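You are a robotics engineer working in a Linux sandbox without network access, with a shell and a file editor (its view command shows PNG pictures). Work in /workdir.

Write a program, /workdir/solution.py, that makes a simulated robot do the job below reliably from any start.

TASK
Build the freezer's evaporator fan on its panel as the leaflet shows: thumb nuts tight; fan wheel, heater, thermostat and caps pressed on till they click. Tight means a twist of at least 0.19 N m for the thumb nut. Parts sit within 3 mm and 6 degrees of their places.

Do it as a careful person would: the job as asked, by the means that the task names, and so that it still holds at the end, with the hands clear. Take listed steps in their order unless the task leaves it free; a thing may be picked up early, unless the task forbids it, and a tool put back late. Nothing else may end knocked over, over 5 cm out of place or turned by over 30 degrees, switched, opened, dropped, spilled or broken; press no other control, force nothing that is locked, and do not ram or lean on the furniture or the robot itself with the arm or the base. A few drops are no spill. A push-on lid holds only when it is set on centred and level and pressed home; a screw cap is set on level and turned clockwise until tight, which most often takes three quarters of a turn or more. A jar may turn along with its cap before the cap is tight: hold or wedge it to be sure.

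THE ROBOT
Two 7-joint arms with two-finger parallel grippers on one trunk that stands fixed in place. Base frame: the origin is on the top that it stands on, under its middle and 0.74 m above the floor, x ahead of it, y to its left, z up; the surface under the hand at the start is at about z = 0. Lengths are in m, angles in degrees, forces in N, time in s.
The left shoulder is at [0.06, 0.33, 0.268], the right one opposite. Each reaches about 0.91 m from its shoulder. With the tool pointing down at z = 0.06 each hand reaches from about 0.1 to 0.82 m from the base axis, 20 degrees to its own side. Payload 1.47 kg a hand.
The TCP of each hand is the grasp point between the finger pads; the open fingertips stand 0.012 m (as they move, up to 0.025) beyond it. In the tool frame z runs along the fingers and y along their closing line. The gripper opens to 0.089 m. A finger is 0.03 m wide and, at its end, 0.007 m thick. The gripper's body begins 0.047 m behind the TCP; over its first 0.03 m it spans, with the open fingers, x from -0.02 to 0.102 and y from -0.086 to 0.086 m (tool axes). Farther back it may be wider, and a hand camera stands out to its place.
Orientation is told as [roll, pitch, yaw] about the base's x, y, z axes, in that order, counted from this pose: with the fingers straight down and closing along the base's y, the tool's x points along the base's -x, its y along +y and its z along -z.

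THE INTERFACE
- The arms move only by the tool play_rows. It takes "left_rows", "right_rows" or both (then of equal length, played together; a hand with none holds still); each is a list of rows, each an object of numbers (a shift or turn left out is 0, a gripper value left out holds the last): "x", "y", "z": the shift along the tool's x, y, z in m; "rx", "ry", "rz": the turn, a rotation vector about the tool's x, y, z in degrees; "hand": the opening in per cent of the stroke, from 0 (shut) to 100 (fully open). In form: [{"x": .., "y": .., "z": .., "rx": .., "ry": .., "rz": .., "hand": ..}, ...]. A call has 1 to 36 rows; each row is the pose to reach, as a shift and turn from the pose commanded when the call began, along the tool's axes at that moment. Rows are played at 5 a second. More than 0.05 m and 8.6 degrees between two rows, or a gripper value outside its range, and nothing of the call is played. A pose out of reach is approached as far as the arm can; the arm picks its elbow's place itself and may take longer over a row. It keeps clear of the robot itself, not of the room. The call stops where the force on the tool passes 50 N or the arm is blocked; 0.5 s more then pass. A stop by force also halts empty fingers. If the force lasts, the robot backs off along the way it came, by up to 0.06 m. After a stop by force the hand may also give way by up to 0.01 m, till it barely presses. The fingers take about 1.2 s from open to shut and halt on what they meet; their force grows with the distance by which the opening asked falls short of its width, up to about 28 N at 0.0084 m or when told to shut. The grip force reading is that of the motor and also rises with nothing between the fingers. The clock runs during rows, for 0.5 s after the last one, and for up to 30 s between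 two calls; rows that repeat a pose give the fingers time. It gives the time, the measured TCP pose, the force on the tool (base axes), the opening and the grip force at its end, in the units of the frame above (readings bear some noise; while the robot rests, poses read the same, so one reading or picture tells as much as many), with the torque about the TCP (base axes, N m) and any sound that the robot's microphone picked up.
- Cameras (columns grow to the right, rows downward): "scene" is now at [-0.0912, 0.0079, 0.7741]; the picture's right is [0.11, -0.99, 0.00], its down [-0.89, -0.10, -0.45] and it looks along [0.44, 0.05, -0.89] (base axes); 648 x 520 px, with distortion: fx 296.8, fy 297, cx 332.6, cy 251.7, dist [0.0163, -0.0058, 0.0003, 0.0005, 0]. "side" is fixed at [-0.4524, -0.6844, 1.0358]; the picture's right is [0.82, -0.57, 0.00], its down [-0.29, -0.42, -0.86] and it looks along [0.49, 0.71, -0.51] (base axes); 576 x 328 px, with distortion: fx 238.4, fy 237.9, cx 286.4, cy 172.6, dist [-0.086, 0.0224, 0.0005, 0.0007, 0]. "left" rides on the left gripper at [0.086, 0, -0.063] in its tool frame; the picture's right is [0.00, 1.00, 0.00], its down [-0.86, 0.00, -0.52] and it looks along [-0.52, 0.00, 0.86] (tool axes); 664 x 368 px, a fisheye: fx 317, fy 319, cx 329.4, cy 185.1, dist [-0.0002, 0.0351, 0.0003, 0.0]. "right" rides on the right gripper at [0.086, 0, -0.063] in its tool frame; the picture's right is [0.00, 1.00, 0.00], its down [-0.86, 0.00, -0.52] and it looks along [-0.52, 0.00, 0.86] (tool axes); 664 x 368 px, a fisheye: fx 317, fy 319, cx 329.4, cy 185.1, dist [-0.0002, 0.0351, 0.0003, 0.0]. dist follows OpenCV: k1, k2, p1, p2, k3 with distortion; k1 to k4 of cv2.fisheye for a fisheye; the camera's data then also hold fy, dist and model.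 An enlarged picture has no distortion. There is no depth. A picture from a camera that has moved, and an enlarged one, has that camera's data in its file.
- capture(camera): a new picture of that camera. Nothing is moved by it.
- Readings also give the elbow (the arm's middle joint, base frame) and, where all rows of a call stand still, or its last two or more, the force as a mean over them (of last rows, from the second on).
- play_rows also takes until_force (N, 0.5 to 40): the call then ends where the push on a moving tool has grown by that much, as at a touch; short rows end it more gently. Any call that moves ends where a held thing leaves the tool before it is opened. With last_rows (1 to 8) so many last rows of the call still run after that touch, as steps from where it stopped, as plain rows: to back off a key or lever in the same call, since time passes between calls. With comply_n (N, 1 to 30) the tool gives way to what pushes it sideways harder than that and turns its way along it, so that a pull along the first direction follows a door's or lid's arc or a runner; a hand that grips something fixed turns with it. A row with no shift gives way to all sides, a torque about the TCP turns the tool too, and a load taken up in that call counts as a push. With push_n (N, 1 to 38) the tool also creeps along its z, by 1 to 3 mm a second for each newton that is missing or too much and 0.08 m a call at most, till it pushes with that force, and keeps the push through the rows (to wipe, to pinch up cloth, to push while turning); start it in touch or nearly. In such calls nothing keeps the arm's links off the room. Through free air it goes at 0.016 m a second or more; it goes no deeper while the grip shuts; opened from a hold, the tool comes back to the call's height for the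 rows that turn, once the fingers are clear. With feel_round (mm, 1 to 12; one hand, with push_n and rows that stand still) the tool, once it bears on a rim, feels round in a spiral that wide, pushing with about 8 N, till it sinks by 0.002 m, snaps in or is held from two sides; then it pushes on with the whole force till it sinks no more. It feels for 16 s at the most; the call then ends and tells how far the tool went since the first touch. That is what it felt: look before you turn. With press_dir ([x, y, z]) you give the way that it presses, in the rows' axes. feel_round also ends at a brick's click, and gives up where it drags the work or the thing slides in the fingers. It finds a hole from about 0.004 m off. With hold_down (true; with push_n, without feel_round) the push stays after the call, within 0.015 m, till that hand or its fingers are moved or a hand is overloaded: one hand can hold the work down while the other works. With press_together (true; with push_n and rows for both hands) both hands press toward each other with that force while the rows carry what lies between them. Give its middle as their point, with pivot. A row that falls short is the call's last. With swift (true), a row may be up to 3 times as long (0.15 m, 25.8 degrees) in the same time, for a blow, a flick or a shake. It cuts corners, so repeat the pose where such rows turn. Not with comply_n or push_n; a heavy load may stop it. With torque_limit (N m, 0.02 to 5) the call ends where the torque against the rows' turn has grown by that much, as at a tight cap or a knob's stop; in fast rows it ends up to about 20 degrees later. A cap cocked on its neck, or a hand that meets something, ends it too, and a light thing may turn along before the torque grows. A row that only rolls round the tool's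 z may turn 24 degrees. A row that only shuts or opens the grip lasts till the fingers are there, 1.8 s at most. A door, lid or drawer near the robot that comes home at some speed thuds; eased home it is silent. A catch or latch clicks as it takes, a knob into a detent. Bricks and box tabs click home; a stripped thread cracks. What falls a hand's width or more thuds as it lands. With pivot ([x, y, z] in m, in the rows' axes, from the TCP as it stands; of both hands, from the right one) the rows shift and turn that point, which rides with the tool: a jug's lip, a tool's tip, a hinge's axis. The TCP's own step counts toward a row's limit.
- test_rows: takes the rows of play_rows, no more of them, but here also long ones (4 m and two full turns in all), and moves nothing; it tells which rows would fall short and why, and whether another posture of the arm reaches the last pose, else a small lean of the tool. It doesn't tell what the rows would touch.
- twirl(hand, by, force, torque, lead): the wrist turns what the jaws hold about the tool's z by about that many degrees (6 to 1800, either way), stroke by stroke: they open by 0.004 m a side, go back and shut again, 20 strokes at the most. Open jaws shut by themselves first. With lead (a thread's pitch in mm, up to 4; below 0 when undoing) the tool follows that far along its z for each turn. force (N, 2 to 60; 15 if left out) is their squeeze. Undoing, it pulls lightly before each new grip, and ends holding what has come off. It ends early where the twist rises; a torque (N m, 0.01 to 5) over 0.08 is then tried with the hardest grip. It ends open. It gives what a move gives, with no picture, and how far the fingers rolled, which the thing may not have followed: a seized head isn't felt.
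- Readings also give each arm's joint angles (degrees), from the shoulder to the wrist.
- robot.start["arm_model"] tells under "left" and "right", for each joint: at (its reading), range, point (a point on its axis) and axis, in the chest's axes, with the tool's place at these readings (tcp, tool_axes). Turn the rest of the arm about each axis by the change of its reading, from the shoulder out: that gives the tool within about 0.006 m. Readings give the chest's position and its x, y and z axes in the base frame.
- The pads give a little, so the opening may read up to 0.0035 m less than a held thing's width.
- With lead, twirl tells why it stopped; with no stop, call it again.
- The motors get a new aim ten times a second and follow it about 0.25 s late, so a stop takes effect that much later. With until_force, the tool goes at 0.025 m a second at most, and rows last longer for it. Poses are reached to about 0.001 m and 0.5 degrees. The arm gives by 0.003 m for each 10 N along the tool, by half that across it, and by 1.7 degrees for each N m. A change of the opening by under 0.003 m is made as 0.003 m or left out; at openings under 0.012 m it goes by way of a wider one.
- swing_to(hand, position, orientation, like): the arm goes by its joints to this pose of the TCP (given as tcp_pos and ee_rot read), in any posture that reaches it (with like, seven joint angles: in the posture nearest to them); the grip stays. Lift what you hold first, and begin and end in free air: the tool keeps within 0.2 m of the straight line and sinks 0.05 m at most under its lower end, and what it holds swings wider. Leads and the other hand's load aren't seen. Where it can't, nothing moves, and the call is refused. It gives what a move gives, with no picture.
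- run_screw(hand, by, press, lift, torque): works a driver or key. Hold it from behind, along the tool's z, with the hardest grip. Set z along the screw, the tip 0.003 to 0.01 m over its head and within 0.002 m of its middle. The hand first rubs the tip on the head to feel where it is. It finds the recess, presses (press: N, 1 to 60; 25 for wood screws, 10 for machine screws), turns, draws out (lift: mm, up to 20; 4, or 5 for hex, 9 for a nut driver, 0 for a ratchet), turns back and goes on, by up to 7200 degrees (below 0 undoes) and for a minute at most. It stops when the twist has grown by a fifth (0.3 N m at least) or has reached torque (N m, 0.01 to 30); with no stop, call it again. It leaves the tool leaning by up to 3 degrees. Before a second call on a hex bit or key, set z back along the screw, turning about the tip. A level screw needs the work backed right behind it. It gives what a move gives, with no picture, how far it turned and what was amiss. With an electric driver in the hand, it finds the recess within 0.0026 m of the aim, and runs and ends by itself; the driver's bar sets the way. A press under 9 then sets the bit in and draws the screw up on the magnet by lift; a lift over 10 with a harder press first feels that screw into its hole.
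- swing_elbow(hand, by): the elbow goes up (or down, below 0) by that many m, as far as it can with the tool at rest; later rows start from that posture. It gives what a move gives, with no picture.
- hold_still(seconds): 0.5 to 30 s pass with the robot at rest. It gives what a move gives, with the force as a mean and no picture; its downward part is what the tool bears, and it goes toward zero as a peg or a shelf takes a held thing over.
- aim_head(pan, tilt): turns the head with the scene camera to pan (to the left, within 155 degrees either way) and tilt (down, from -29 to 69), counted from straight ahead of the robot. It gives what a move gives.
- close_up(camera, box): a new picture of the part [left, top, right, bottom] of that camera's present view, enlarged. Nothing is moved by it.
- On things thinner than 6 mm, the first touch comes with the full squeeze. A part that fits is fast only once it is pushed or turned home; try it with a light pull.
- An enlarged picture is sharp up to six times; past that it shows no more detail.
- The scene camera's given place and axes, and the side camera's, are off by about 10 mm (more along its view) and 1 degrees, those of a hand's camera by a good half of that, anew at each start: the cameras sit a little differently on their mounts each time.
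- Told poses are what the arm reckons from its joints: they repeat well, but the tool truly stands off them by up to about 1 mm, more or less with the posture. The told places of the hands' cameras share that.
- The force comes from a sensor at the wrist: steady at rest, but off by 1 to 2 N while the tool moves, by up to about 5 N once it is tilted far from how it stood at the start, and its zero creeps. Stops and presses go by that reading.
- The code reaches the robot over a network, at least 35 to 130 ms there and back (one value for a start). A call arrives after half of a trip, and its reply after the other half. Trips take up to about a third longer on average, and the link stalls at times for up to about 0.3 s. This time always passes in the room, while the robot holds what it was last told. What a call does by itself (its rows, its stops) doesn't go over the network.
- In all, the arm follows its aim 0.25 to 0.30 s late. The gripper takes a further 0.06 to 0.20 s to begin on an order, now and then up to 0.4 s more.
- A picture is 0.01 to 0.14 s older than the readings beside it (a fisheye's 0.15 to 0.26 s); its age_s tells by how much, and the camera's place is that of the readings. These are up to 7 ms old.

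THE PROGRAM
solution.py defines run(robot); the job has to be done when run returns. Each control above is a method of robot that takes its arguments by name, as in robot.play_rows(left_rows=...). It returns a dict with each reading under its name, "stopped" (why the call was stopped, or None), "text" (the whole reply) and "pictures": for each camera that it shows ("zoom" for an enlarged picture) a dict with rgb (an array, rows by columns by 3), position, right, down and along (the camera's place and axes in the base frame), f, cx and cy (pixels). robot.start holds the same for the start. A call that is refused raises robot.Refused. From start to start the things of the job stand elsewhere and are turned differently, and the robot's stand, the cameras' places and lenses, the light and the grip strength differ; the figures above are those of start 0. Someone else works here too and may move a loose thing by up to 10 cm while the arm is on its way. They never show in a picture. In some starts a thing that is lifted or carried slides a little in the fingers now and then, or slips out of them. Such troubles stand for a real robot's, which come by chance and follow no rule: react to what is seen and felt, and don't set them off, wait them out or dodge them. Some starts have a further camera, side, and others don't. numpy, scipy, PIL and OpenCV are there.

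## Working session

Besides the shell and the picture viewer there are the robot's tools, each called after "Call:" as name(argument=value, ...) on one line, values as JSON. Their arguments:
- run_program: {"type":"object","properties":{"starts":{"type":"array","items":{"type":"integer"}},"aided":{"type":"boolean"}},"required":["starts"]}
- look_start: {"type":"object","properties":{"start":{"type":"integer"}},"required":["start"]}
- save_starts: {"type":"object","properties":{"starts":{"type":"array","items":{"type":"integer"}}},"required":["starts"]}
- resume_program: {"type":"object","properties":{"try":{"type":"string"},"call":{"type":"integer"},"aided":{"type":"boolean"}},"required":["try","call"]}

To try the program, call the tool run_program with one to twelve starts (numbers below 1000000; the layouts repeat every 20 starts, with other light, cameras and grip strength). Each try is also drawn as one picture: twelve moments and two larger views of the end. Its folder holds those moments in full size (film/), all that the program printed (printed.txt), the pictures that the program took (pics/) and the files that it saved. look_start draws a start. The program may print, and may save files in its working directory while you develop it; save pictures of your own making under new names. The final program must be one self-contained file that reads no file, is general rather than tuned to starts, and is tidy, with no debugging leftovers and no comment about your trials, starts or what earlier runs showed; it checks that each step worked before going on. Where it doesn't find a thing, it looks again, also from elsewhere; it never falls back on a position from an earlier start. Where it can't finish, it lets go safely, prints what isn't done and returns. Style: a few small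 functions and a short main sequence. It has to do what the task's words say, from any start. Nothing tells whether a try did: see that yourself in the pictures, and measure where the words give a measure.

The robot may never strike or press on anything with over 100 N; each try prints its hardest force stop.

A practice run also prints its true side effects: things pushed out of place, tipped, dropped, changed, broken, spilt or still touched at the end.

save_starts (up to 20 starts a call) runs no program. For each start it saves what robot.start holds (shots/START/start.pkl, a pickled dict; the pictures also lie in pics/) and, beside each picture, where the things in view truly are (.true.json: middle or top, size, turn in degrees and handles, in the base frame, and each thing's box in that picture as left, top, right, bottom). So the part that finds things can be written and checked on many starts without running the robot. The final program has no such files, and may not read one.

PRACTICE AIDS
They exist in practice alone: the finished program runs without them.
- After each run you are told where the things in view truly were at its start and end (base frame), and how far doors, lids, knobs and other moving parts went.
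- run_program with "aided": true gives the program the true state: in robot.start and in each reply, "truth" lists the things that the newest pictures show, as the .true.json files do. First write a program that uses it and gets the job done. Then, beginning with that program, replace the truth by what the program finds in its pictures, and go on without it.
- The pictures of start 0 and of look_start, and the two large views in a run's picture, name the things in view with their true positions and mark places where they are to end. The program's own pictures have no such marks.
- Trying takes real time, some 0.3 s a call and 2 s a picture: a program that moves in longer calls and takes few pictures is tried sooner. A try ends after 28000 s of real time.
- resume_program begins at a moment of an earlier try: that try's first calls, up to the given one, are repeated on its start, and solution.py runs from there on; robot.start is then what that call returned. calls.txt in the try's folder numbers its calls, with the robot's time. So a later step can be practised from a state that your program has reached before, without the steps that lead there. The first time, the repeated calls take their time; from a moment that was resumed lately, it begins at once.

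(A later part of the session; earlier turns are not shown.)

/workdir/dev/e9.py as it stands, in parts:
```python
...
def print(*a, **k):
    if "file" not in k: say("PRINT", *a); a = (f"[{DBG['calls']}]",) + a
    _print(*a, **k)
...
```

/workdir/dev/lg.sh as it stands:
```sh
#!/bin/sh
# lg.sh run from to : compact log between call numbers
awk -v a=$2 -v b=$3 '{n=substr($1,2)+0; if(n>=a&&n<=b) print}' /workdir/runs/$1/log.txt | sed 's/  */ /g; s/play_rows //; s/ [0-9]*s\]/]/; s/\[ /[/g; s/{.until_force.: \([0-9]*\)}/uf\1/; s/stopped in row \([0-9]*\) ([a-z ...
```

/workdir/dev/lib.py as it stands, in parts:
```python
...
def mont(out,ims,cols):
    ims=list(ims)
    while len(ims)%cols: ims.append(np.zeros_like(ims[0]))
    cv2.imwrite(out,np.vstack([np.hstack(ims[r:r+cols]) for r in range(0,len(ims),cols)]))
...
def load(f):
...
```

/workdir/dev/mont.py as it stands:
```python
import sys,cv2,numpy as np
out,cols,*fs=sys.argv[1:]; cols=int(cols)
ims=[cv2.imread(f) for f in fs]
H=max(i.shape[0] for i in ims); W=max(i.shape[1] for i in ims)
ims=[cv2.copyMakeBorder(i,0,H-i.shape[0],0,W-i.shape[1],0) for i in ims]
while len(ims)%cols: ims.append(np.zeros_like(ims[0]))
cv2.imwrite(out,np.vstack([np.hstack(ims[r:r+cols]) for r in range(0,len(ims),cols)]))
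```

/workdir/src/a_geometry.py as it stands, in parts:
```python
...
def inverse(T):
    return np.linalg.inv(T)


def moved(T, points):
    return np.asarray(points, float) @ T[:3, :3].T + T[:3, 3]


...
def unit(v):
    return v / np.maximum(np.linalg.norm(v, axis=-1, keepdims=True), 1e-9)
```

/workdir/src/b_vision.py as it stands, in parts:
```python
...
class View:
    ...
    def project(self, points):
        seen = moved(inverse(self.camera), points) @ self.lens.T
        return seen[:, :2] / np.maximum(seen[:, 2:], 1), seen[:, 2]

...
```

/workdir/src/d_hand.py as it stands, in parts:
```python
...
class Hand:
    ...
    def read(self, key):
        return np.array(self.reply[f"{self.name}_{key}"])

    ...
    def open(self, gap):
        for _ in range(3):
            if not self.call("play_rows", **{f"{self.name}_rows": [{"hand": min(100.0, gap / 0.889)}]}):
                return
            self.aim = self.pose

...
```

View /workdir/runs/028_start2/film.png

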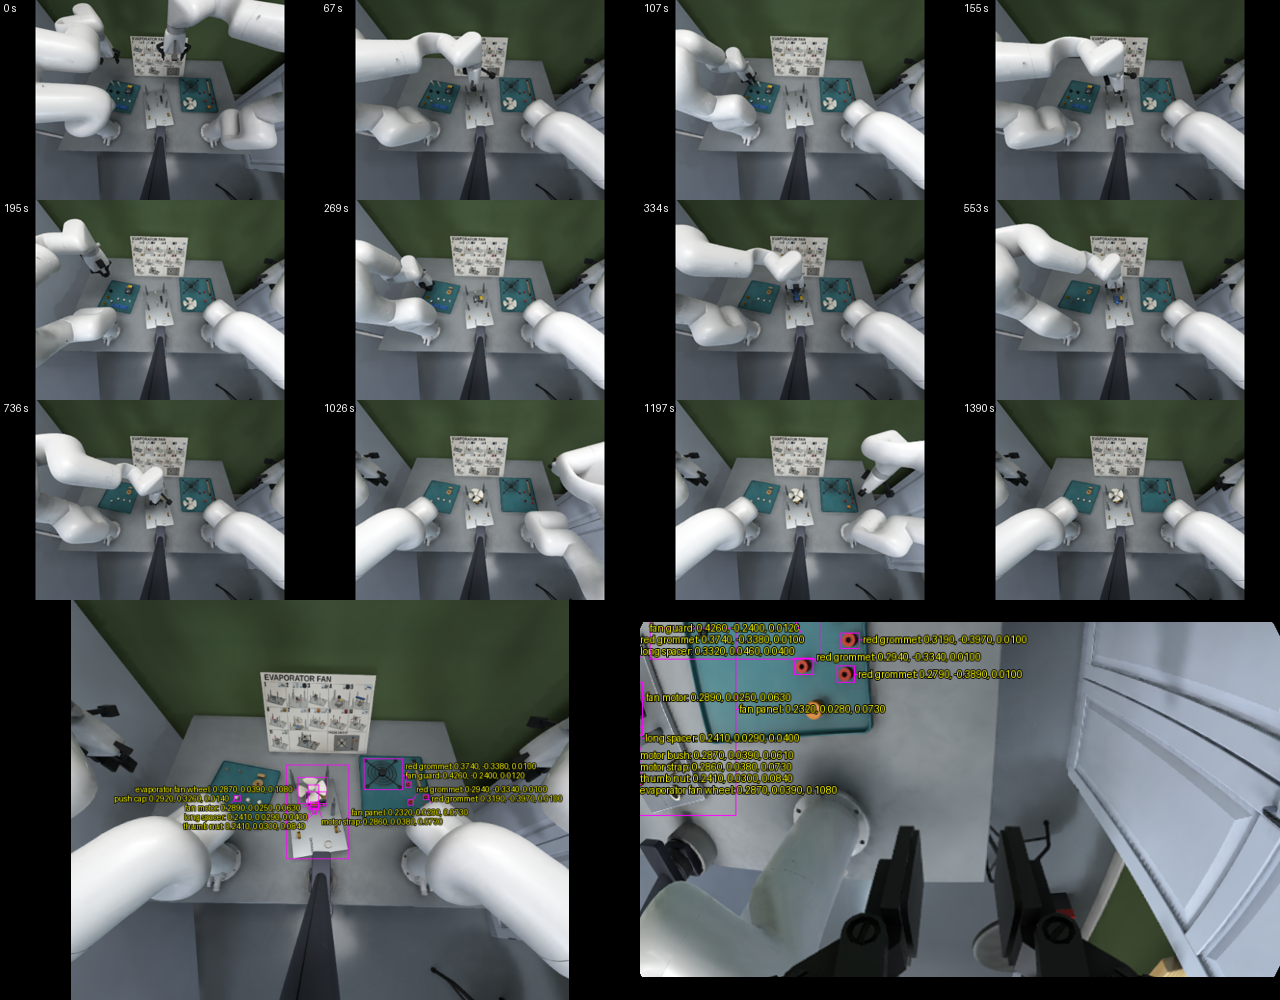

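```bash
cd /workdir; python3 - <<'E'
exec(open('dev/lib.py').read())
# find views that show the point (60,0,60)
out=[]
for r in sorted(glob.glob('runs/028_*')):
    for f in sorted(glob.glob(r+'/v00[0-3]*.pkl')):
        d=pickle.load(open(f,'rb')); p=moved(inverse(d['camera']),(60,0,80)); u=(d['lens']@p); u=u[:2]/u[2]
        if p[2]>0 and 60<u[0]<600 and 60<u[1]<600: out.append((f,d['camera'][:3,3].round(),u.round()))
for o in out: print(o)
E
```

```text
('runs/028_start10/v0007.pkl', array([412.,  94., 308.]), array([356., 559.]))
('runs/028_start10/v0020.pkl', array([416.,  81., 309.]), array([412., 556.]))
('runs/028_start10/v0039.pkl', array([414., 115., 314.]), array([511., 537.]))
('runs/028_start11/v0007.pkl', array([270., 107., 309.]), array([334., 450.]))
('runs/028_start11/v0020.pkl', array([276.,  35., 309.]), array([486., 408.]))
('runs/028_start11/v0022.pkl', array([219., 139., 307.]), array([163., 395.]))
('runs/028_start12/v0007.pkl', array([371., 124., 308.]), array([367., 537.]))
('runs/028_start12/v0020.pkl', array([379.,  87., 309.]), array([448., 524.]))
('runs/028_start12/v0038.pkl', array([343., 196., 297.]), array([111., 523.]))
('runs/028_start12/v0039.pkl', array([343., 196., 297.]), array([242., 549.]))
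('runs/028_start2/v0007.pkl', array([370.,  50., 309.]), array([307., 523.]))
('runs/028_start2/v0020.pkl', array([371.,  26., 309.]), array([417., 514.]))
('runs/028_start2/v0039.pkl', array([401.,   1., 300.]), array([594., 501.]))
('runs/028_start6/v0007.pkl', array([468.,  13., 308.]), array([335., 588.]))
('runs/028_start6/v0020.pkl', array([461.,  17., 309.]), array([350., 585.]))
('runs/028_start6/v0039.pkl', array([507.,  21., 320.]), array([216., 586.]))
('runs/028_start7/v0007.pkl', array([482.,  51., 309.]), array([362., 600.]))
('runs/028_start7/v0020.pkl', array([478.,  51., 309.]), array([353., 597.]))
('runs/028_start8/v0007.pkl', array([456.,  92., 309.]), array([374., 586.]))
('runs/028_start8/v0020.pkl', array([458.,  93., 309.]), array([384., 588.]))
('runs/028_start9/v0007.pkl', array([364.,  57., 309.]), array([309., 519.]))
('runs/028_start9/v0020.pkl', array([362.,  38., 309.]), array([431., 507.]))
```

```bash
cd /workdir; python3 - <<'E'
exec(open('dev/lib.py').read())
ims=[]
for f in ['runs/028_start11/v0007.pkl','runs/028_start11/v0020.pkl','runs/028_start11/v0022.pkl','runs/028_start2/v0007.pkl']:
    v=load(f); im=np.ascontiguousarray((255*(v.rgb[...,::-1]/255)**0.7).astype(np.uint8))
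    for x in (0,50,100):
        for y in (-50,0,50):
            p=v.project(np.array([[x,y,0.]]))[0][0]; cv2.circle(im,tuple(p.round().astype(int)),2,(0,0,255),-1)
    ims.append(im)
mont('viz/a.jpg',ims,2)
E
```

```text
(no output)
```

View /workdir/viz/a.jpg

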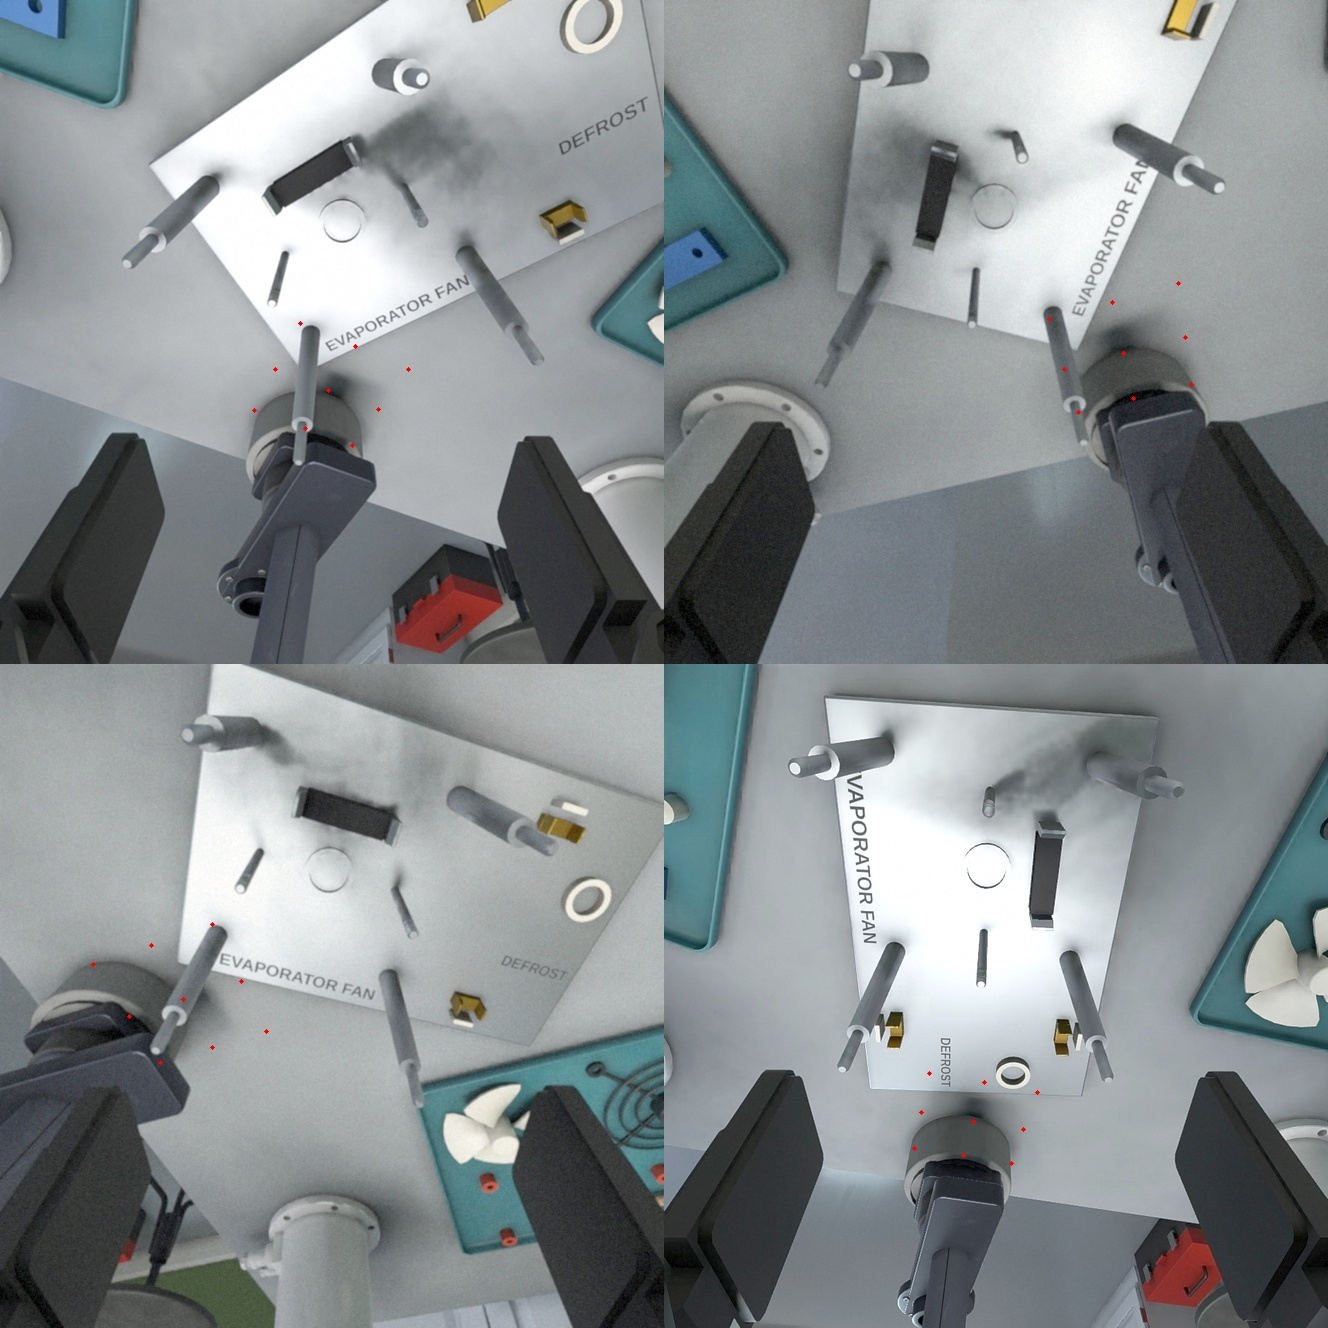

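```bash
cd /workdir; python3 - <<'E'
exec(open('dev/lib.py').read())
def ray(f,u):
    v=load(f); d=v.camera[:3,:3]@np.linalg.solve(v.lens,[*u,1]); return v.camera[:3,3],unit(d)
def tri(*obs):
    A=np.zeros((3,3)); b=np.zeros(3); R=[ray(*o) for o in obs]
    for o,d in R: M=np.eye(3)-np.outer(d,d); A+=M; b+=M@o
    p=np.linalg.solve(A,b); return p,[np.linalg.norm(np.cross(p-o,d)).round(1) for o,d in R]
r='runs/028_start11/'
print(tri((r+'v0007.pkl',(372,478)),(r+'v0020.pkl',(533,408)),(r+'v0022.pkl',(177,453))))
print(tri((r+'v0007.pkl',(298,462)),(r+'v0020.pkl',(448,425)),(r+'v0022.pkl',(150,390))))
r='runs/028_start2/'
for z in (85,90,95,100,105):
    out=[]
    for f,u in ((r+'v0390.pkl',(240,365)),(r+'v0390.pkl',(600,290)),(r+'v0393.pkl',(60,660)),(r+'v0393.pkl',(660,577)),(r+'v0389.pkl',(130,110)),(r+'v0007.pkl',(265,512)),(r+'v0007.pkl',(335,522))):
        o,d=ray(f,u); out.append((o+d*(z-o[2])/d[2])[:2].round())
    print(z,*out)
import pickle
print([pickle.load(open(f'shots/{s}/start.pkl','rb'))['head pan, tilt'] for s in range(20)])
E
```

```text
(array([ 67.41, -24.86, 102.92]), [np.float64(1.5), np.float64(4.0), np.float64(5.4)])
(array([ 80.46,  29.45, 115.54]), [np.float64(5.8), np.float64(5.3), np.float64(2.0)])
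85 [ 84. -31.] [86. 29.] [100. -32.] [102.  -1.] [ 87. -23.] [73. 35.] [ 73. -20.]
90 [ 81. -29.] [82. 27.] [ 94. -29.] [95. -1.] [ 84. -22.] [79. 35.] [ 80. -18.]
95 [ 78. -27.] [79. 24.] [ 88. -26.] [89. -2.] [ 81. -20.] [86. 36.] [ 87. -17.]
100 [ 75. -25.] [76. 21.] [ 81. -22.] [82. -2.] [ 77. -19.] [93. 36.] [ 93. -15.]
105 [ 72. -23.] [73. 19.] [ 75. -19.] [75. -2.] [ 74. -17.] [99. 36.] [100. -14.]Traceback (most recent call last):
  File "<stdin>", line 18, in <module>
KeyError: 'head pan, tilt'
```

```bash
cd /workdir; dev/lg.sh 028_start7 436 475 170; echo; dev/lg.sh 028_start11 445 475 170
```

```text
[436] uf6 [267.4 21.2 47. ] [-0.2, 0.0, -78.8] F [0.2, -1.1, 2.5] gap 12.1 heard: snap
[436] HEIGHT heater -0.4
[437] [267.2 21.1 45.9] [-0.2, 0.0, -78.8] F [0.4, -0.1, -0.2] gap 18.0 
[438] [267.2 20.9 71.4] [-0.2, 0.0, -78.8] F [0.7, 0.3, -0.3] gap 18.0 
[439] fit P 0.74/263 [392.32 43.98 0.18 0.05 0.12 -169.5 ] d [0.33 0.15 0.34 0.04 -0.04 0.01]
[440] fit heater 0.86/256 [267.43 21.22 27.41 0.03 0.39 -169.29] d [-0. 0.42 -0.18 0.18 0.03 0.21]
[440] SEATED heater [-0.08 -0.41 -0.18 -0.18 0. 0.21] tool [0.41 0.08 0.18]
[441] [267.1 20.6 244.9] [-0.2, -0.1, -78.9] F [0.5, 0.3, -0.1] gap 18.0 
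[441] ===== 11 grommet
[442] swing_to [413.1 -330.2 437.5] [-0.2, 49.9, 179.8] F [1.9, -0.3, 0.6] gap 18.0 [0 -60 0 150 0 40 0]
[443] swing_to [432.6 -320.1 529.2] [-74.0, 37.1, 115.4] F [2.9, -0.1, 0.7] gap 18.0 [0 -60 0 150 49 20 1]
[444] swing_to [433.1 -330.2 537.8] [-93.2, -9.7, 107.4] F [3.1, 0.3, 0.4] gap 18.0 [0 -60 0 150 101 18 0]
[445] swing_to [431.4 -348.1 511.6] [-104.3, -54.0, 107.1] F [2.8, 0.3, 0.3] gap 18.0 [-3 -60 2 151 143 11 4]
[446] swing_to [350.9 -394.3 359.6] [-36.0, -54.4, 30.4] F [2.4, -0.3, 0.6] gap 18.0 [1 -60 0 150 158 -30 3]
[447] swing_to [278.2 -395.9 245.5] [-0.2, -0.2, 15.0] F [0.9, 0.3, -0.1] gap 18.0 [44 -29 -42 134 160 -69 -2]
[450] [278.1 -395.9 245.5] [-0.2, -0.1, 15.0] F [1.0, 0.2, 0.0] gap 27.3 
[451] [278.7 -397.3 70.8] [0.3, 0.1, 15.0] F [0.5, 0.1, -0.4] gap 27.3 
[452] fit grommet 1.00/269 [278.37 -397.06 3.96 -0.05 -0.01 0. ] d [-0.34 0.22 0.29 -0.05 -0.01 -0. ]
[453] uf6 [278.7 -397.3 39.3] [-0.2, 0.1, 15.0] F [0.6, 0.4, 1.5] gap 26.7 r8 TOUCH
[453] PRINT grommet: the fingers did not get to the part
[454] [278.4 -397.7 244.4] [0.1, 0.0, 15.0] F [0.4, 0.3, -0.6] gap 27.3 
[455] NEW grommet 0.93/41 [317.4 -307.5 3.9] [188. 71. 58.] 101.0
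[456] swing_to [350.8 -394.6 359.6] [-35.9, -54.3, 30.3] F [2.0, -0.3, 0.7] gap 27.3 [2 -60 0 150 157 -31 4]
[457] swing_to [431.5 -348.3 511.7] [-103.9, -53.8, 107.2] F [2.9, 0.2, 0.6] gap 27.3 [0 -60 0 150 145 10 0]
[458] swing_to [434. -330.7 537.4] [-92.7, -9.7, 107.0] F [3.1, 0.3, 0.7] gap 27.3 [-1 -60 0 150 100 17 1]
[459] swing_to [433.2 -319.7 529. ] [-73.9, 37.3, 115.6] F [3.0, 0.5, 0.7] gap 27.3 [0 -60 0 150 50 20 0]
[460] swing_to [412.5 -329.8 437.1] [0.1, 50.1, -179.9] F [2.1, 0.2, 0.6] gap 27.3 [0 -60 0 150 0 40 0]
[461] swing_to [240.2 -519.9 300.3] [0.0, 0.2, -179.9] F [0.6, 0.2, -0.1] gap 27.3 [-48 -44 1 141 1 82 -48]
[462] swing_to [408.7 -139.7 245.2] [0.0, 0.1, 134.9] F [-0.2, -0.4, -0.2] gap 36.0 [53 22 0 85 0 73 8]
[465] [408.7 -139.7 245.3] [0.0, 0.1, 134.9] F [-0.2, -0.3, -0.1] gap 26.7 
[466] [407.7 -139.4 70.3] [0.0, 0.1, 134.9] F [-0.3, -0.7, 0.0] gap 26.7 
[467] fit grommet 0.77/267 [406.39 -138.03 -0.05 -0.01 -0.01 0. ] d [-1.48 1.11 -3.45 -0.01 -0.01 -0. ]
[468] uf6 [407. -138.9 38.8] [0.0, 0.0, 134.9] F [-0.3, -0.6, 0.9] gap 26.7 r9 TOUCH
[468] PRINT grommet: the fingers did not get to the part
[469] [406.6 -137.9 245.4] [0.0, 0.1, 134.9] F [-0.4, -0.4, 0.0] gap 26.7 
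[470] NEW grommet 0.82/45 [407.7 -139.3 3.8] [157. 63. 52.] 94.0
[471] swing_to [407.7 -138.9 244.9] [0.0, 0.1, 134.9] F [-0.2, -0.3, 0.0] gap 26.7 [51 22 3 86 -1 72 9]
[474] [407.7 -138.9 245. ] [0.0, 0.1, 134.9] F [-0.3, -0.6, 0.0] gap 26.7 
[475] [407.3 -139.1 70. ] [0.0, 0.0, 134.9] F [-0.4, -0.5, 0.1] gap 26.7 

[445] [104.5 45.2 141.3] [0.0, -0.1, -23.4] F [-0.5, 0.0, 0.3] gap 21.5 
[446] [104.5 45.2 166.5] [0.1, -0.1, -23.4] F [-0.4, 0.2, 0.2] gap 21.5 
[447] fit P 0.76/252 [193.93 63.04 0.04 0.05 -0.12 -33.48] d [0.08 -0.01 -0.01 0. -0.02 -0.01]
[448] fit grommet 0.99/221 [104.94 45.04 115.54 0.01 -0.23 156.52] d [-0.05 0.1 -0.3 0.15 0.1 0. ]
[448] SEATED grommet [0.09 -0.07 -0.3 -0.09 -0.15 -0. ] tool [0.09 0.07 0.3 ]
[449] [105.3 45. 245.3] [0.1, -0.1, -23.5] F [-0.6, 0.1, 0.2] gap 21.5 
[449] ===== 12 grommet
[450] swing_to [413.1 -330.3 437.3] [0.1, 50.0, -179.9] F [0.3, -0.6, -0.3] gap 21.5 [0 -60 0 150 0 40 0]
[451] swing_to [432.7 -319.9 529.6] [-74.2, 36.9, 115.5] F [0.1, -1.8, -1.1] gap 21.5 [1 -60 0 150 49 20 0]
[452] swing_to [433. -330.2 537.5] [-92.8, -9.6, 107.3] F [0.7, -2.0, -1.8] gap 21.5 [0 -60 0 150 100 17 1]
[453] swing_to [431.2 -348.1 511.4] [-103.9, -53.7, 107.1] F [0.7, -2.4, -1.5] gap 21.5 [-1 -60 1 150 143 11 3]
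[454] swing_to [350.2 -394.4 359.3] [-35.9, -54.5, 30.8] F [0.2, -1.3, 0.0] gap 21.5 [3 -60 0 151 156 -31 5]
[455] swing_to [259.4 -398.4 245.5] [0.1, -0.2, 15.1] F [-0.7, -0.1, 0.3] gap 21.5 [36 -31 -37 136 161 -70 -5]
[458] [259.1 -398.3 245.5] [0.1, -0.2, 15.1] F [-0.5, 0.2, 0.2] gap 26.4 
[459] [259.8 -399.1 70.6] [0.1, -0.1, 15.2] F [-0.9, 0.4, -0.1] gap 26.4 
[460] fit grommet 1.00/276 [259.74 -398.99 3.09 -0.02 -0.04 -0. ] d [-0.4 0.17 -0.69 -0.02 -0.04 -0. ]
[461] uf6 [259.7 -399.1 39. ] [0.0, -0.1, 15.1] F [-0.2, 0.4, 1.4] gap 26.4 r9 TOUCH
[461] PRINT grommet: the fingers did not get to the part
[462] [259.6 -399.1 244.8] [-0.1, -0.2, 15.0] F [-0.6, 0.1, 0.2] gap 26.4 
[463] NEW grommet 0.98/45 [260.3 -399.1 3.8] [161. 60. 48.] 100.0
[464] swing_to [260.7 -398.7 244.7] [-0.1, -0.1, 15.0] F [-0.6, 0.0, 0.3] gap 26.4 [38 -31 -38 136 160 -70 -4]
[467] [260.6 -398.7 244.8] [-0.1, -0.1, 15.0] F [-0.4, 0.0, 0.4] gap 26.4 
[468] [259.9 -398.9 70.6] [-0.1, -0.1, 15.1] F [-0.4, 0.0, 0.3] gap 26.4 
[469] fit grommet 1.00/276 [259.9 -398.43 3.34 -0.02 -0.06 0. ] d [-0.3 0.58 -0.35 -0.02 -0.05 -0. ]
[470] uf6 [259.6 -397.5 38.7] [-0.1, 0.0, 15.1] F [-0.7, 0.7, 3.3] gap 26.4 r9 TOUCH
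[470] PRINT grommet: the fingers did not get to the part
[471] [259.7 -398.7 244.8] [-0.1, -0.2, 14.9] F [-0.5, 0.0, 0.3] gap 26.4 
[472] NEW grommet 1.00/45 [260.5 -397.3 3.9] [164. 62. 49.] 102.0
[473] swing_to [260.8 -397.5 244.8] [-0.1, -0.1, 15.0] F [-0.2, -0.2, 0.4] gap 26.4 [38 -31 -37 136 161 -70 -4]
```

```bash
cd /workdir; python3 dev/mont.py viz/a.jpg 2 runs/028_start7/v0452.jpg runs/028_start7/v0467.jpg runs/028_start7/v0464.jpg runs/028_start11/v0457.jpg; dev/lg.sh 028_start8 225 262 170
```

```text
[225] fit thumb nut 0.99/282 [329.11 457.46 3.49 -0. -0. 81.15] d [-0.87 -1.01 -0.47 0. -0. -1.43]
[226] uf6 [329.4 457.6 31.4] [0.2, -0.2, -158.5] F [0.3, -0.1, 0.1] gap 36.3 
[227] [329.4 457.6 31.5] [0.2, -0.2, -159.0] F [0.5, -0.3, 0.2] gap 24.4 
[228] fit thumb nut 0.97/316 [329.44 457.24 3.91 -0.05 -0.06 82.34] d [0.33 -0.21 0.43 -0. -0.07 1.18]
[229] uf9 [329.4 457.3 51.4] [0.2, -0.2, -159.0] F [0.3, -0.2, -0.5] gap 24.4 
[230] [329.7 457.6 245.5] [0.2, -0.2, -159.0] F [0.0, -0.3, -0.8] gap 24.4 
[231] swing_to [378. 127.3 244.9] [-0.1, -0.1, 173.4] F [0.2, -0.1, -0.6] gap 24.4 [32 -18 1 133 0 66 26]
[233] fit thumb nut 0.96/299 [377.85 127.1 217.24 0.14 -0.25 54.88] d [-0.08 -0.01 -0.07 -0.02 0.05 0.15]
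[234] fit P 0.82/644 [373.11 81.43 -0.21 0.06 0.01 -95.48] d [-0.45 0.04 0.16 -0.01 0.24 0.02]
[235] [377.7 127.8 143.7] [0.3, -0.3, 172.9] F [0.1, -0.1, -0.5] gap 24.4 
[236] fit thumb nut 0.95/299 [377.44 127.42 116.06 -0.07 0.15 54.4 ] d [0.01 0. 0.01 0.01 0.01 0.02]
[237] fit P 0.81/550 [372.87 81. -0.29 0.05 -0.03 -95.46] d [-0.23 -0.43 -0.08 -0.03 -0.02 0.01]
[238] uf6 [377.5 127.5 120.7] [0.3, -0.3, 172.9] F [0.2, -0.1, -0.4] gap 24.4 
[239] fit thumb nut 0.96/299 [377.24 127.13 93.06 -0.06 0.16 54.42] d [-0. 0. -0. 0.01 0.01 0.02]
[240] fit P 0.82/422 [372.78 81.08 -0.25 0.03 -0.02 -95.46] d [-0.09 0.09 0.04 -0.01 0.02 0. ]
[241] uf6 [377.6 127.3 117.5] [0.3, -0.3, 172.9] F [0.3, -0.3, -0.6] gap 24.4 
[242] uf6 [377.3 127.1 111.8] [0.3, -0.3, 172.9] F [0.1, -0.2, -0.4] gap 24.4 
[243] uf6 [377.3 127. 110.6] [0.2, -0.3, 172.6] F [0.1, 0.2, 0.1] gap 23.9 r3 TOUCH
[243] HEIGHT thumb nut 6.2
[244] [377.3 126.9 110.5] [0.2, -0.3, 172.6] F [0.3, -0.1, 0.0] gap 30.9 
[245] [377.5 126.7 135.9] [0.2, -0.3, 172.6] F [0.1, -0.1, -0.1] gap 30.9 
[246] fit P 0.78/565 [373.09 80.79 0.05 0.05 0.03 -95.48] d [0.31 -0.3 0.3 0.04 0.02 -0.02]
[247] fit thumb nut 0.99/302 [377.01 126.63 82.74 0.05 -0.36 57.83] d [-0.45 0.11 5.65 0.16 -0.27 3.31]
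[247] SEATED thumb nut [-0.17 0.43 5.65 -0.12 -0.28 3.31] tool [-0.49 -0.03 -5.64]
[248] uf6 [377.5 126.7 110.6] [0.1, 0.1, 172.6] F [0.1, -0.1, 0.0] gap 30.9 
[249] twirl {'by': 720, 'force': 15, 'torque': 0.28, 'lead': 1.5} [377.2 127. 109.4] [0.2, 0.1, -8.0] F [-0.2, -0.3, -0.2] gap 35.9 fingers rolled: 720.0 strokes: 5
[250] fit P 0.67/286 [373.31 81.5 0.2 0.08 -0. -95.45] d [0.21 0.71 0.15 -0. -0.04 0.03]
[251] fit thumb nut 1.00/278 [378.01 127.24 80.91 0.19 0.18 58.92] d [0.41 0. 3.66 0.03 0.28 4.37]
[251] SEATED thumb nut [0.25 -0.33 3.66 0.26 0.13 4.36] tool [-0.4 0.07 -3.66]
[252] uf6 [377.2 127. 109.4] [0.2, 0.1, -8.0] F [-0.1, 0.0, -0.3] gap 35.9 
[253] twirl {'by': 720, 'force': 15, 'torque': 0.28, 'lead': 1.5} [377.6 126.8 107.2] [0.2, 0.1, -8.3] F [0.0, -0.2, -0.1] gap 35.9 fingers rolled: 720.0 strokes: 5
[254] fit P 0.70/275 [373.24 81.26 0.21 0.03 -0.03 -95.48] d [-0.07 -0.24 0.01 -0.05 0.02 -0.04]
[255] fit thumb nut 1.00/278 [377.98 127.07 78.79 0.2 0.27 59. ] d [0.39 0.02 1.57 0.05 0.35 4.48]
[255] SEATED thumb nut [0.25 -0.31 1.57 0.31 0.16 4.48] tool [-0.38 0.08 -1.57]
[256] uf6 [377.6 126.8 107.2] [0.2, 0.1, -8.3] F [-0.2, -0.3, 0.2] gap 35.9 
[257] twirl {'by': 720, 'force': 15, 'torque': 0.28, 'lead': 1.5} [377.8 127. 105. ] [0.2, -0.1, -8.7] F [0.0, -0.2, 0.1] gap 35.9 fingers rolled: 720.0 strokes: 5
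[258] fit P 0.73/273 [373.3 81.55 0.35 0.02 0.03 -95.46] d [0.06 0.29 0.14 0.03 0.03 0.02]
[259] fit thumb nut 0.98/279 [378.03 127.32 77.01 0.34 0.24 88.23] d [0.34 0.02 -0.37 0.14 0.33 33.7 ]
[259] SEATED thumb nut [0.21 -0.27 -0.37 0.36 0.09 33.7 ] tool [-0.33 0.07 0.37]
[260] uf6 [377.8 127. 105. ] [0.2, -0.1, -8.7] F [-0.1, -0.2, -0.1] gap 35.9 
[261] twirl {'by': 720, 'force': 15, 'torque': 0.28, 'lead': 1.5} [377.8 127.2 104.9] [0.3, -0.2, 147.8] F [0.0, 0.0, 0.0] gap 35.9 fingers rolled: 10.0 strokes: 2 stoppe
[262] fit P 0.69/319 [372.85 81.2 0.41 0.04 0.03 -95.54] d [-0.45 -0.35 0.06 0.01 -0.01 -0.08]
```

View /workdir/viz/a.jpg

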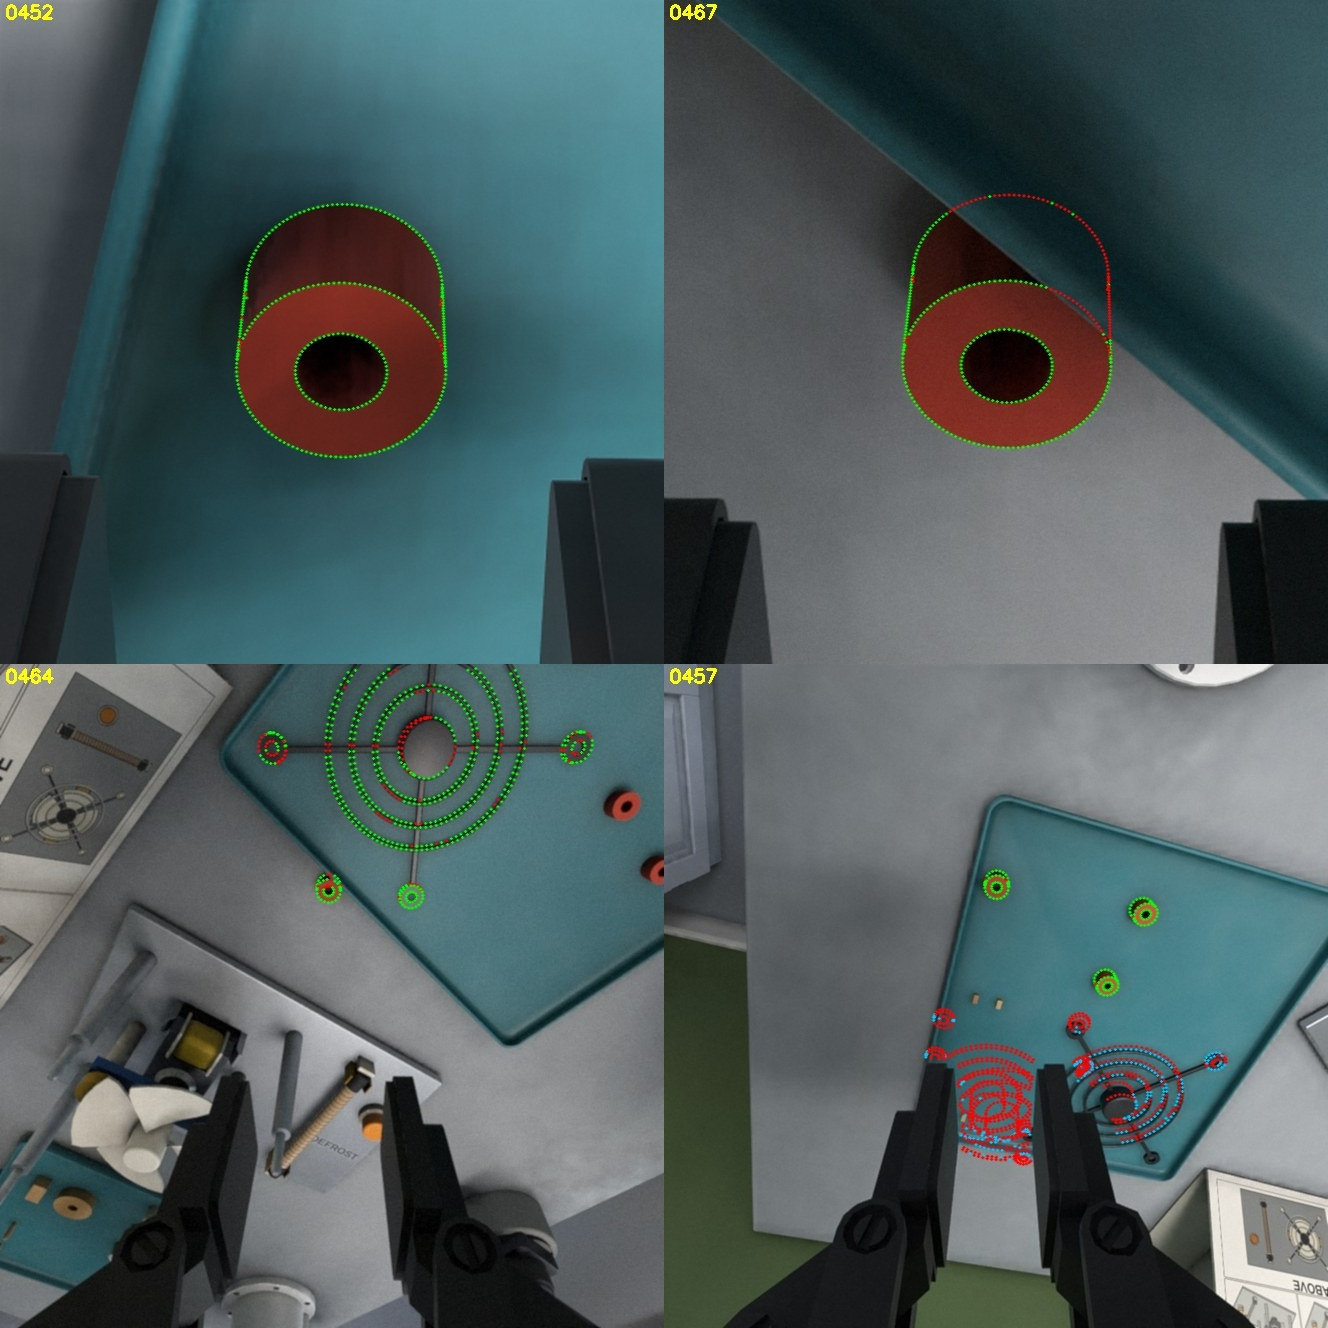

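```bash
cd /workdir; cat runs/028_start8/printed.txt | head -5; dev/lg.sh 028_start8 268 290 170; python3 - <<'E'
import json,glob
for s in (0,1,2):
    d=json.load(open(f'shots/{s}/pics/000_scene.true.json'))
    print([ (t.get('name'),t.get('size')) for t in (d if isinstance(d,list) else d.get('things',d))][:40] if s==0 else '')
import cv2,numpy as np
ims=[cv2.imread(f'shots/{s}/pics/000_scene.png') for s in range(20)]
ims=[cv2.resize(i[60:360,120:540] if i.shape[0]>400 else i,(392,280)) for i in ims]
cv2.imwrite('viz/b.jpg',np.vstack([np.hstack(ims[r:r+4]) for r in range(0,20,4)]))
E
```

```text
[271] thumb nut: things no longer lie as they did
[277] thumb nut: things no longer lie as they did
[283] thumb nut: things no longer lie as they did
[289] thumb nut: things no longer lie as they did
[295] thumb nut: things no longer lie as they did
[268] [377.1 127.2 244.8] [-0.1, 0.3, 144.6] F [-0.2, -0.2, -0.2] gap 35.9 
[268] ===== 7 thumb nut
[269] swing_to [274.4 466.7 245.2] [0.1, 0.1, -98.4] F [0.1, -0.5, -0.4] gap 35.9 [-32 -46 0 151 0 74 49]
[271] PRINT thumb nut: things no longer lie as they did
[273] swing_to [330.3 329.5 244.9] [0.0, 0.0, 90.1] F [0.0, -0.1, -0.2] gap 35.9 [1 -42 -1 149 -1 72 -89]
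[274] NEW thumb nut 0.98/44 [274.8 466.6 3.8] [87. 72. 23.] 89.0
[275] swing_to [274.5 466.3 245.1] [0.0, 0.2, -100.3] F [0.1, -0.1, -0.1] gap 35.9 [-33 -46 0 151 0 74 47]
[277] PRINT thumb nut: things no longer lie as they did
[279] swing_to [330.1 330.1 245. ] [0.0, -0.1, 89.9] F [0.0, -0.1, -0.3] gap 35.9 [2 -42 -1 149 -1 72 -89]
[280] NEW thumb nut 0.98/46 [274.6 467.2 3.6] [86. 72. 23.] 88.0
[281] swing_to [274.8 467.1 245.3] [0.1, 0.0, -109.5] F [0.1, -0.3, -0.2] gap 35.9 [-32 -46 0 151 0 74 38]
[283] PRINT thumb nut: things no longer lie as they did
[285] swing_to [329.9 330. 245.3] [0.0, -0.1, 89.9] F [-0.2, -0.3, -0.1] gap 35.9 [1 -42 -1 149 -1 72 -89]
[286] NEW thumb nut 0.98/46 [274.4 467.4 3.6] [96. 81. 27.] 98.0
[287] swing_to [274.7 467.8 245.2] [0.1, 0.2, -99.3] F [-0.4, -0.2, -0.2] gap 35.9 [-33 -46 0 151 0 74 48]
[289] PRINT thumb nut: things no longer lie as they did
[('fan panel', [0.29, 0.19, 0.145]), ('motor bush', [0.024, 0.024, 0.014]), ('motor bush', [0.024, 0.024, 0.014]), ('fan motor', [0.048, 0.072, 0.091]), ('long spacer', [0.014, 0.014, 0.056]), ('long spacer', [0.014, 0.014, 0.056]), ('motor strap', [0.116, 0.024, 0.009]), ('fan guard', [0.144, 0.144, 0.016]), ('red grommet', [0.016, 0.016, 0.012]), ('red grommet', [0.016, 0.016, 0.012]), ('red grommet', [0.016, 0.016, 0.012]), ('red grommet', [0.016, 0.016, 0.012]), ('thumb nut', [0.026, 0.026, 0.014]), ('thumb nut', [0.026, 0.026, 0.014]), ('evaporator fan wheel', [0.1, 0.1, 0.03]), ('push cap', [0.015, 0.015, 0.019])]
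```

View /workdir/viz/b.jpg

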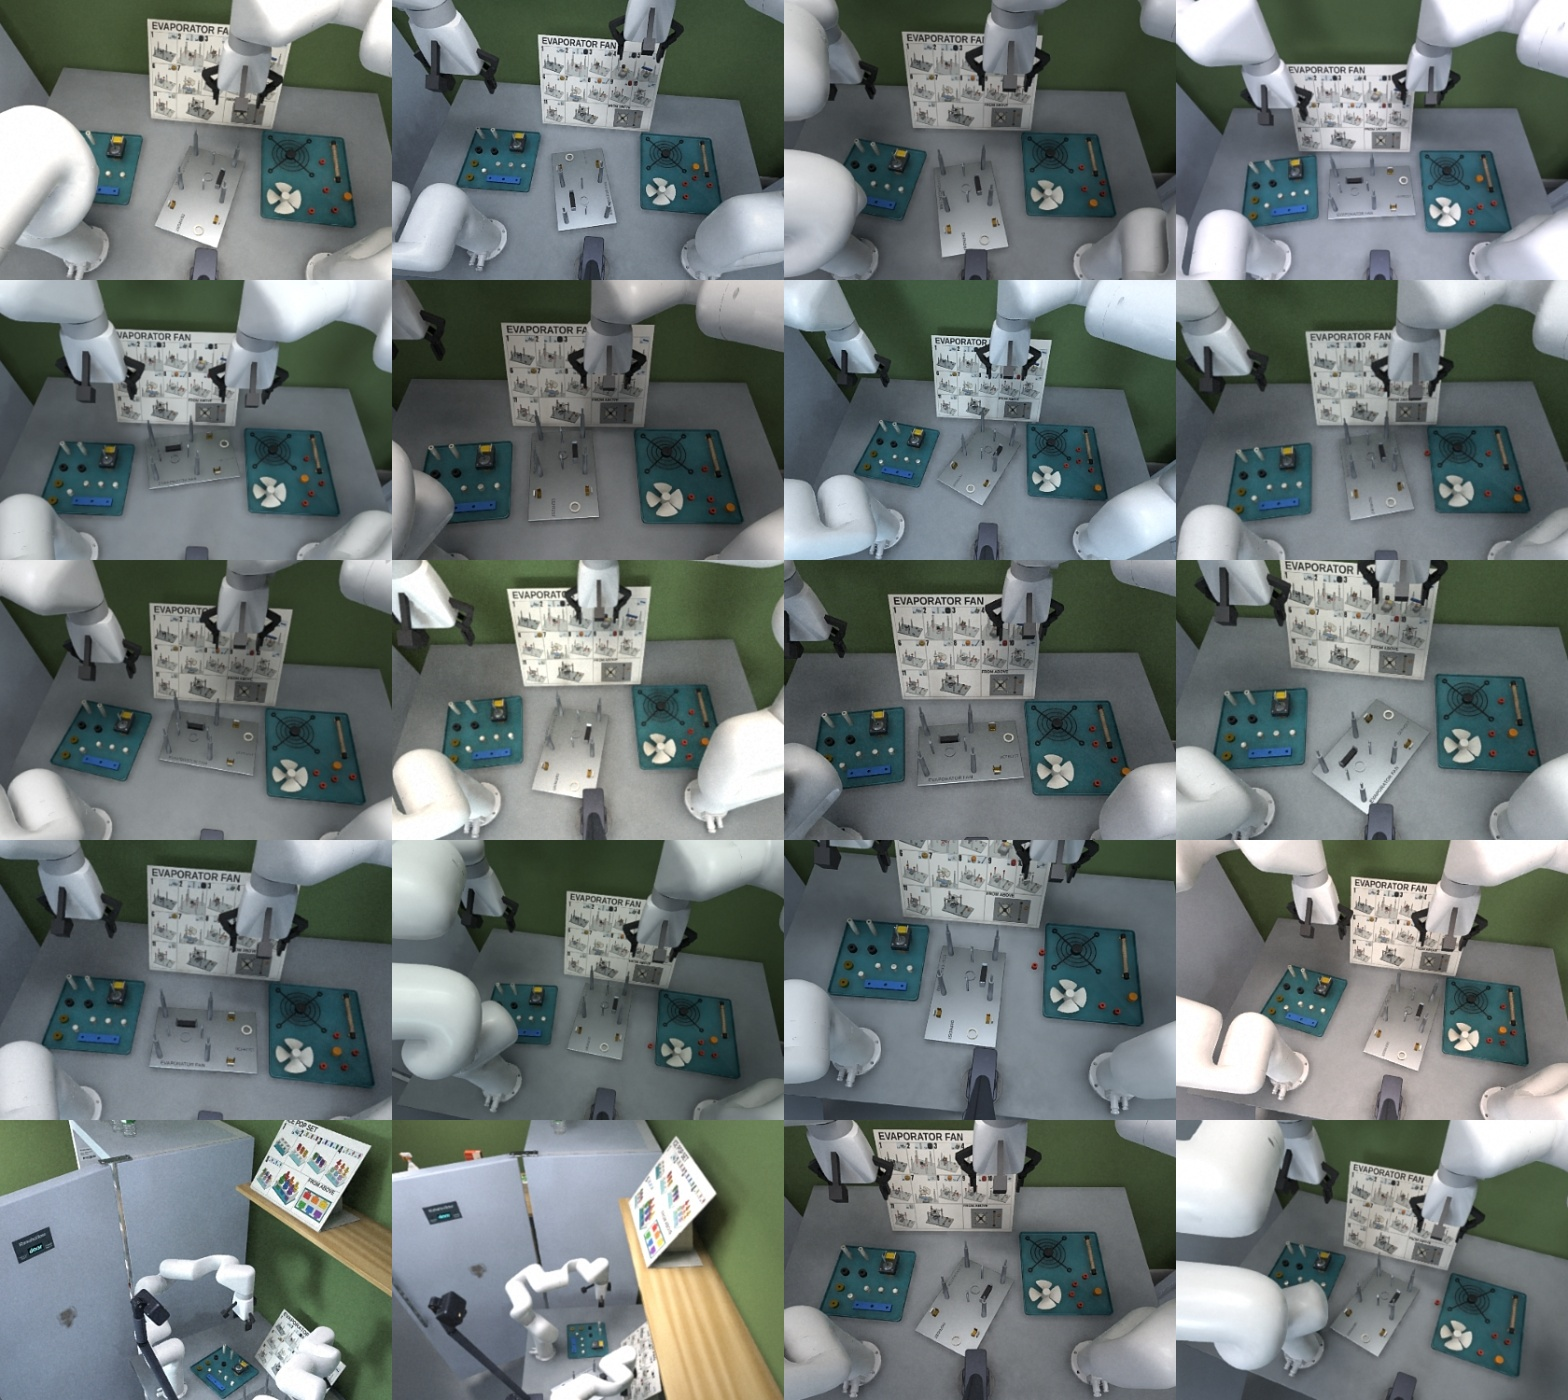

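```bash
cd /workdir; ls runs/028_start8/v027*; python3 dev/mont.py viz/a.jpg 2 runs/028_start8/v0271.jpg runs/028_start8/v0274.jpg
```

```text
runs/028_start8/v0271.jpg
runs/028_start8/v0271.pkl
runs/028_start8/v0272.jpg
runs/028_start8/v0272.pkl
runs/028_start8/v0274.jpg
runs/028_start8/v0274.pkl
runs/028_start8/v0277.jpg
runs/028_start8/v0277.pkl
runs/028_start8/v0278.jpg
runs/028_start8/v0278.pkl
```

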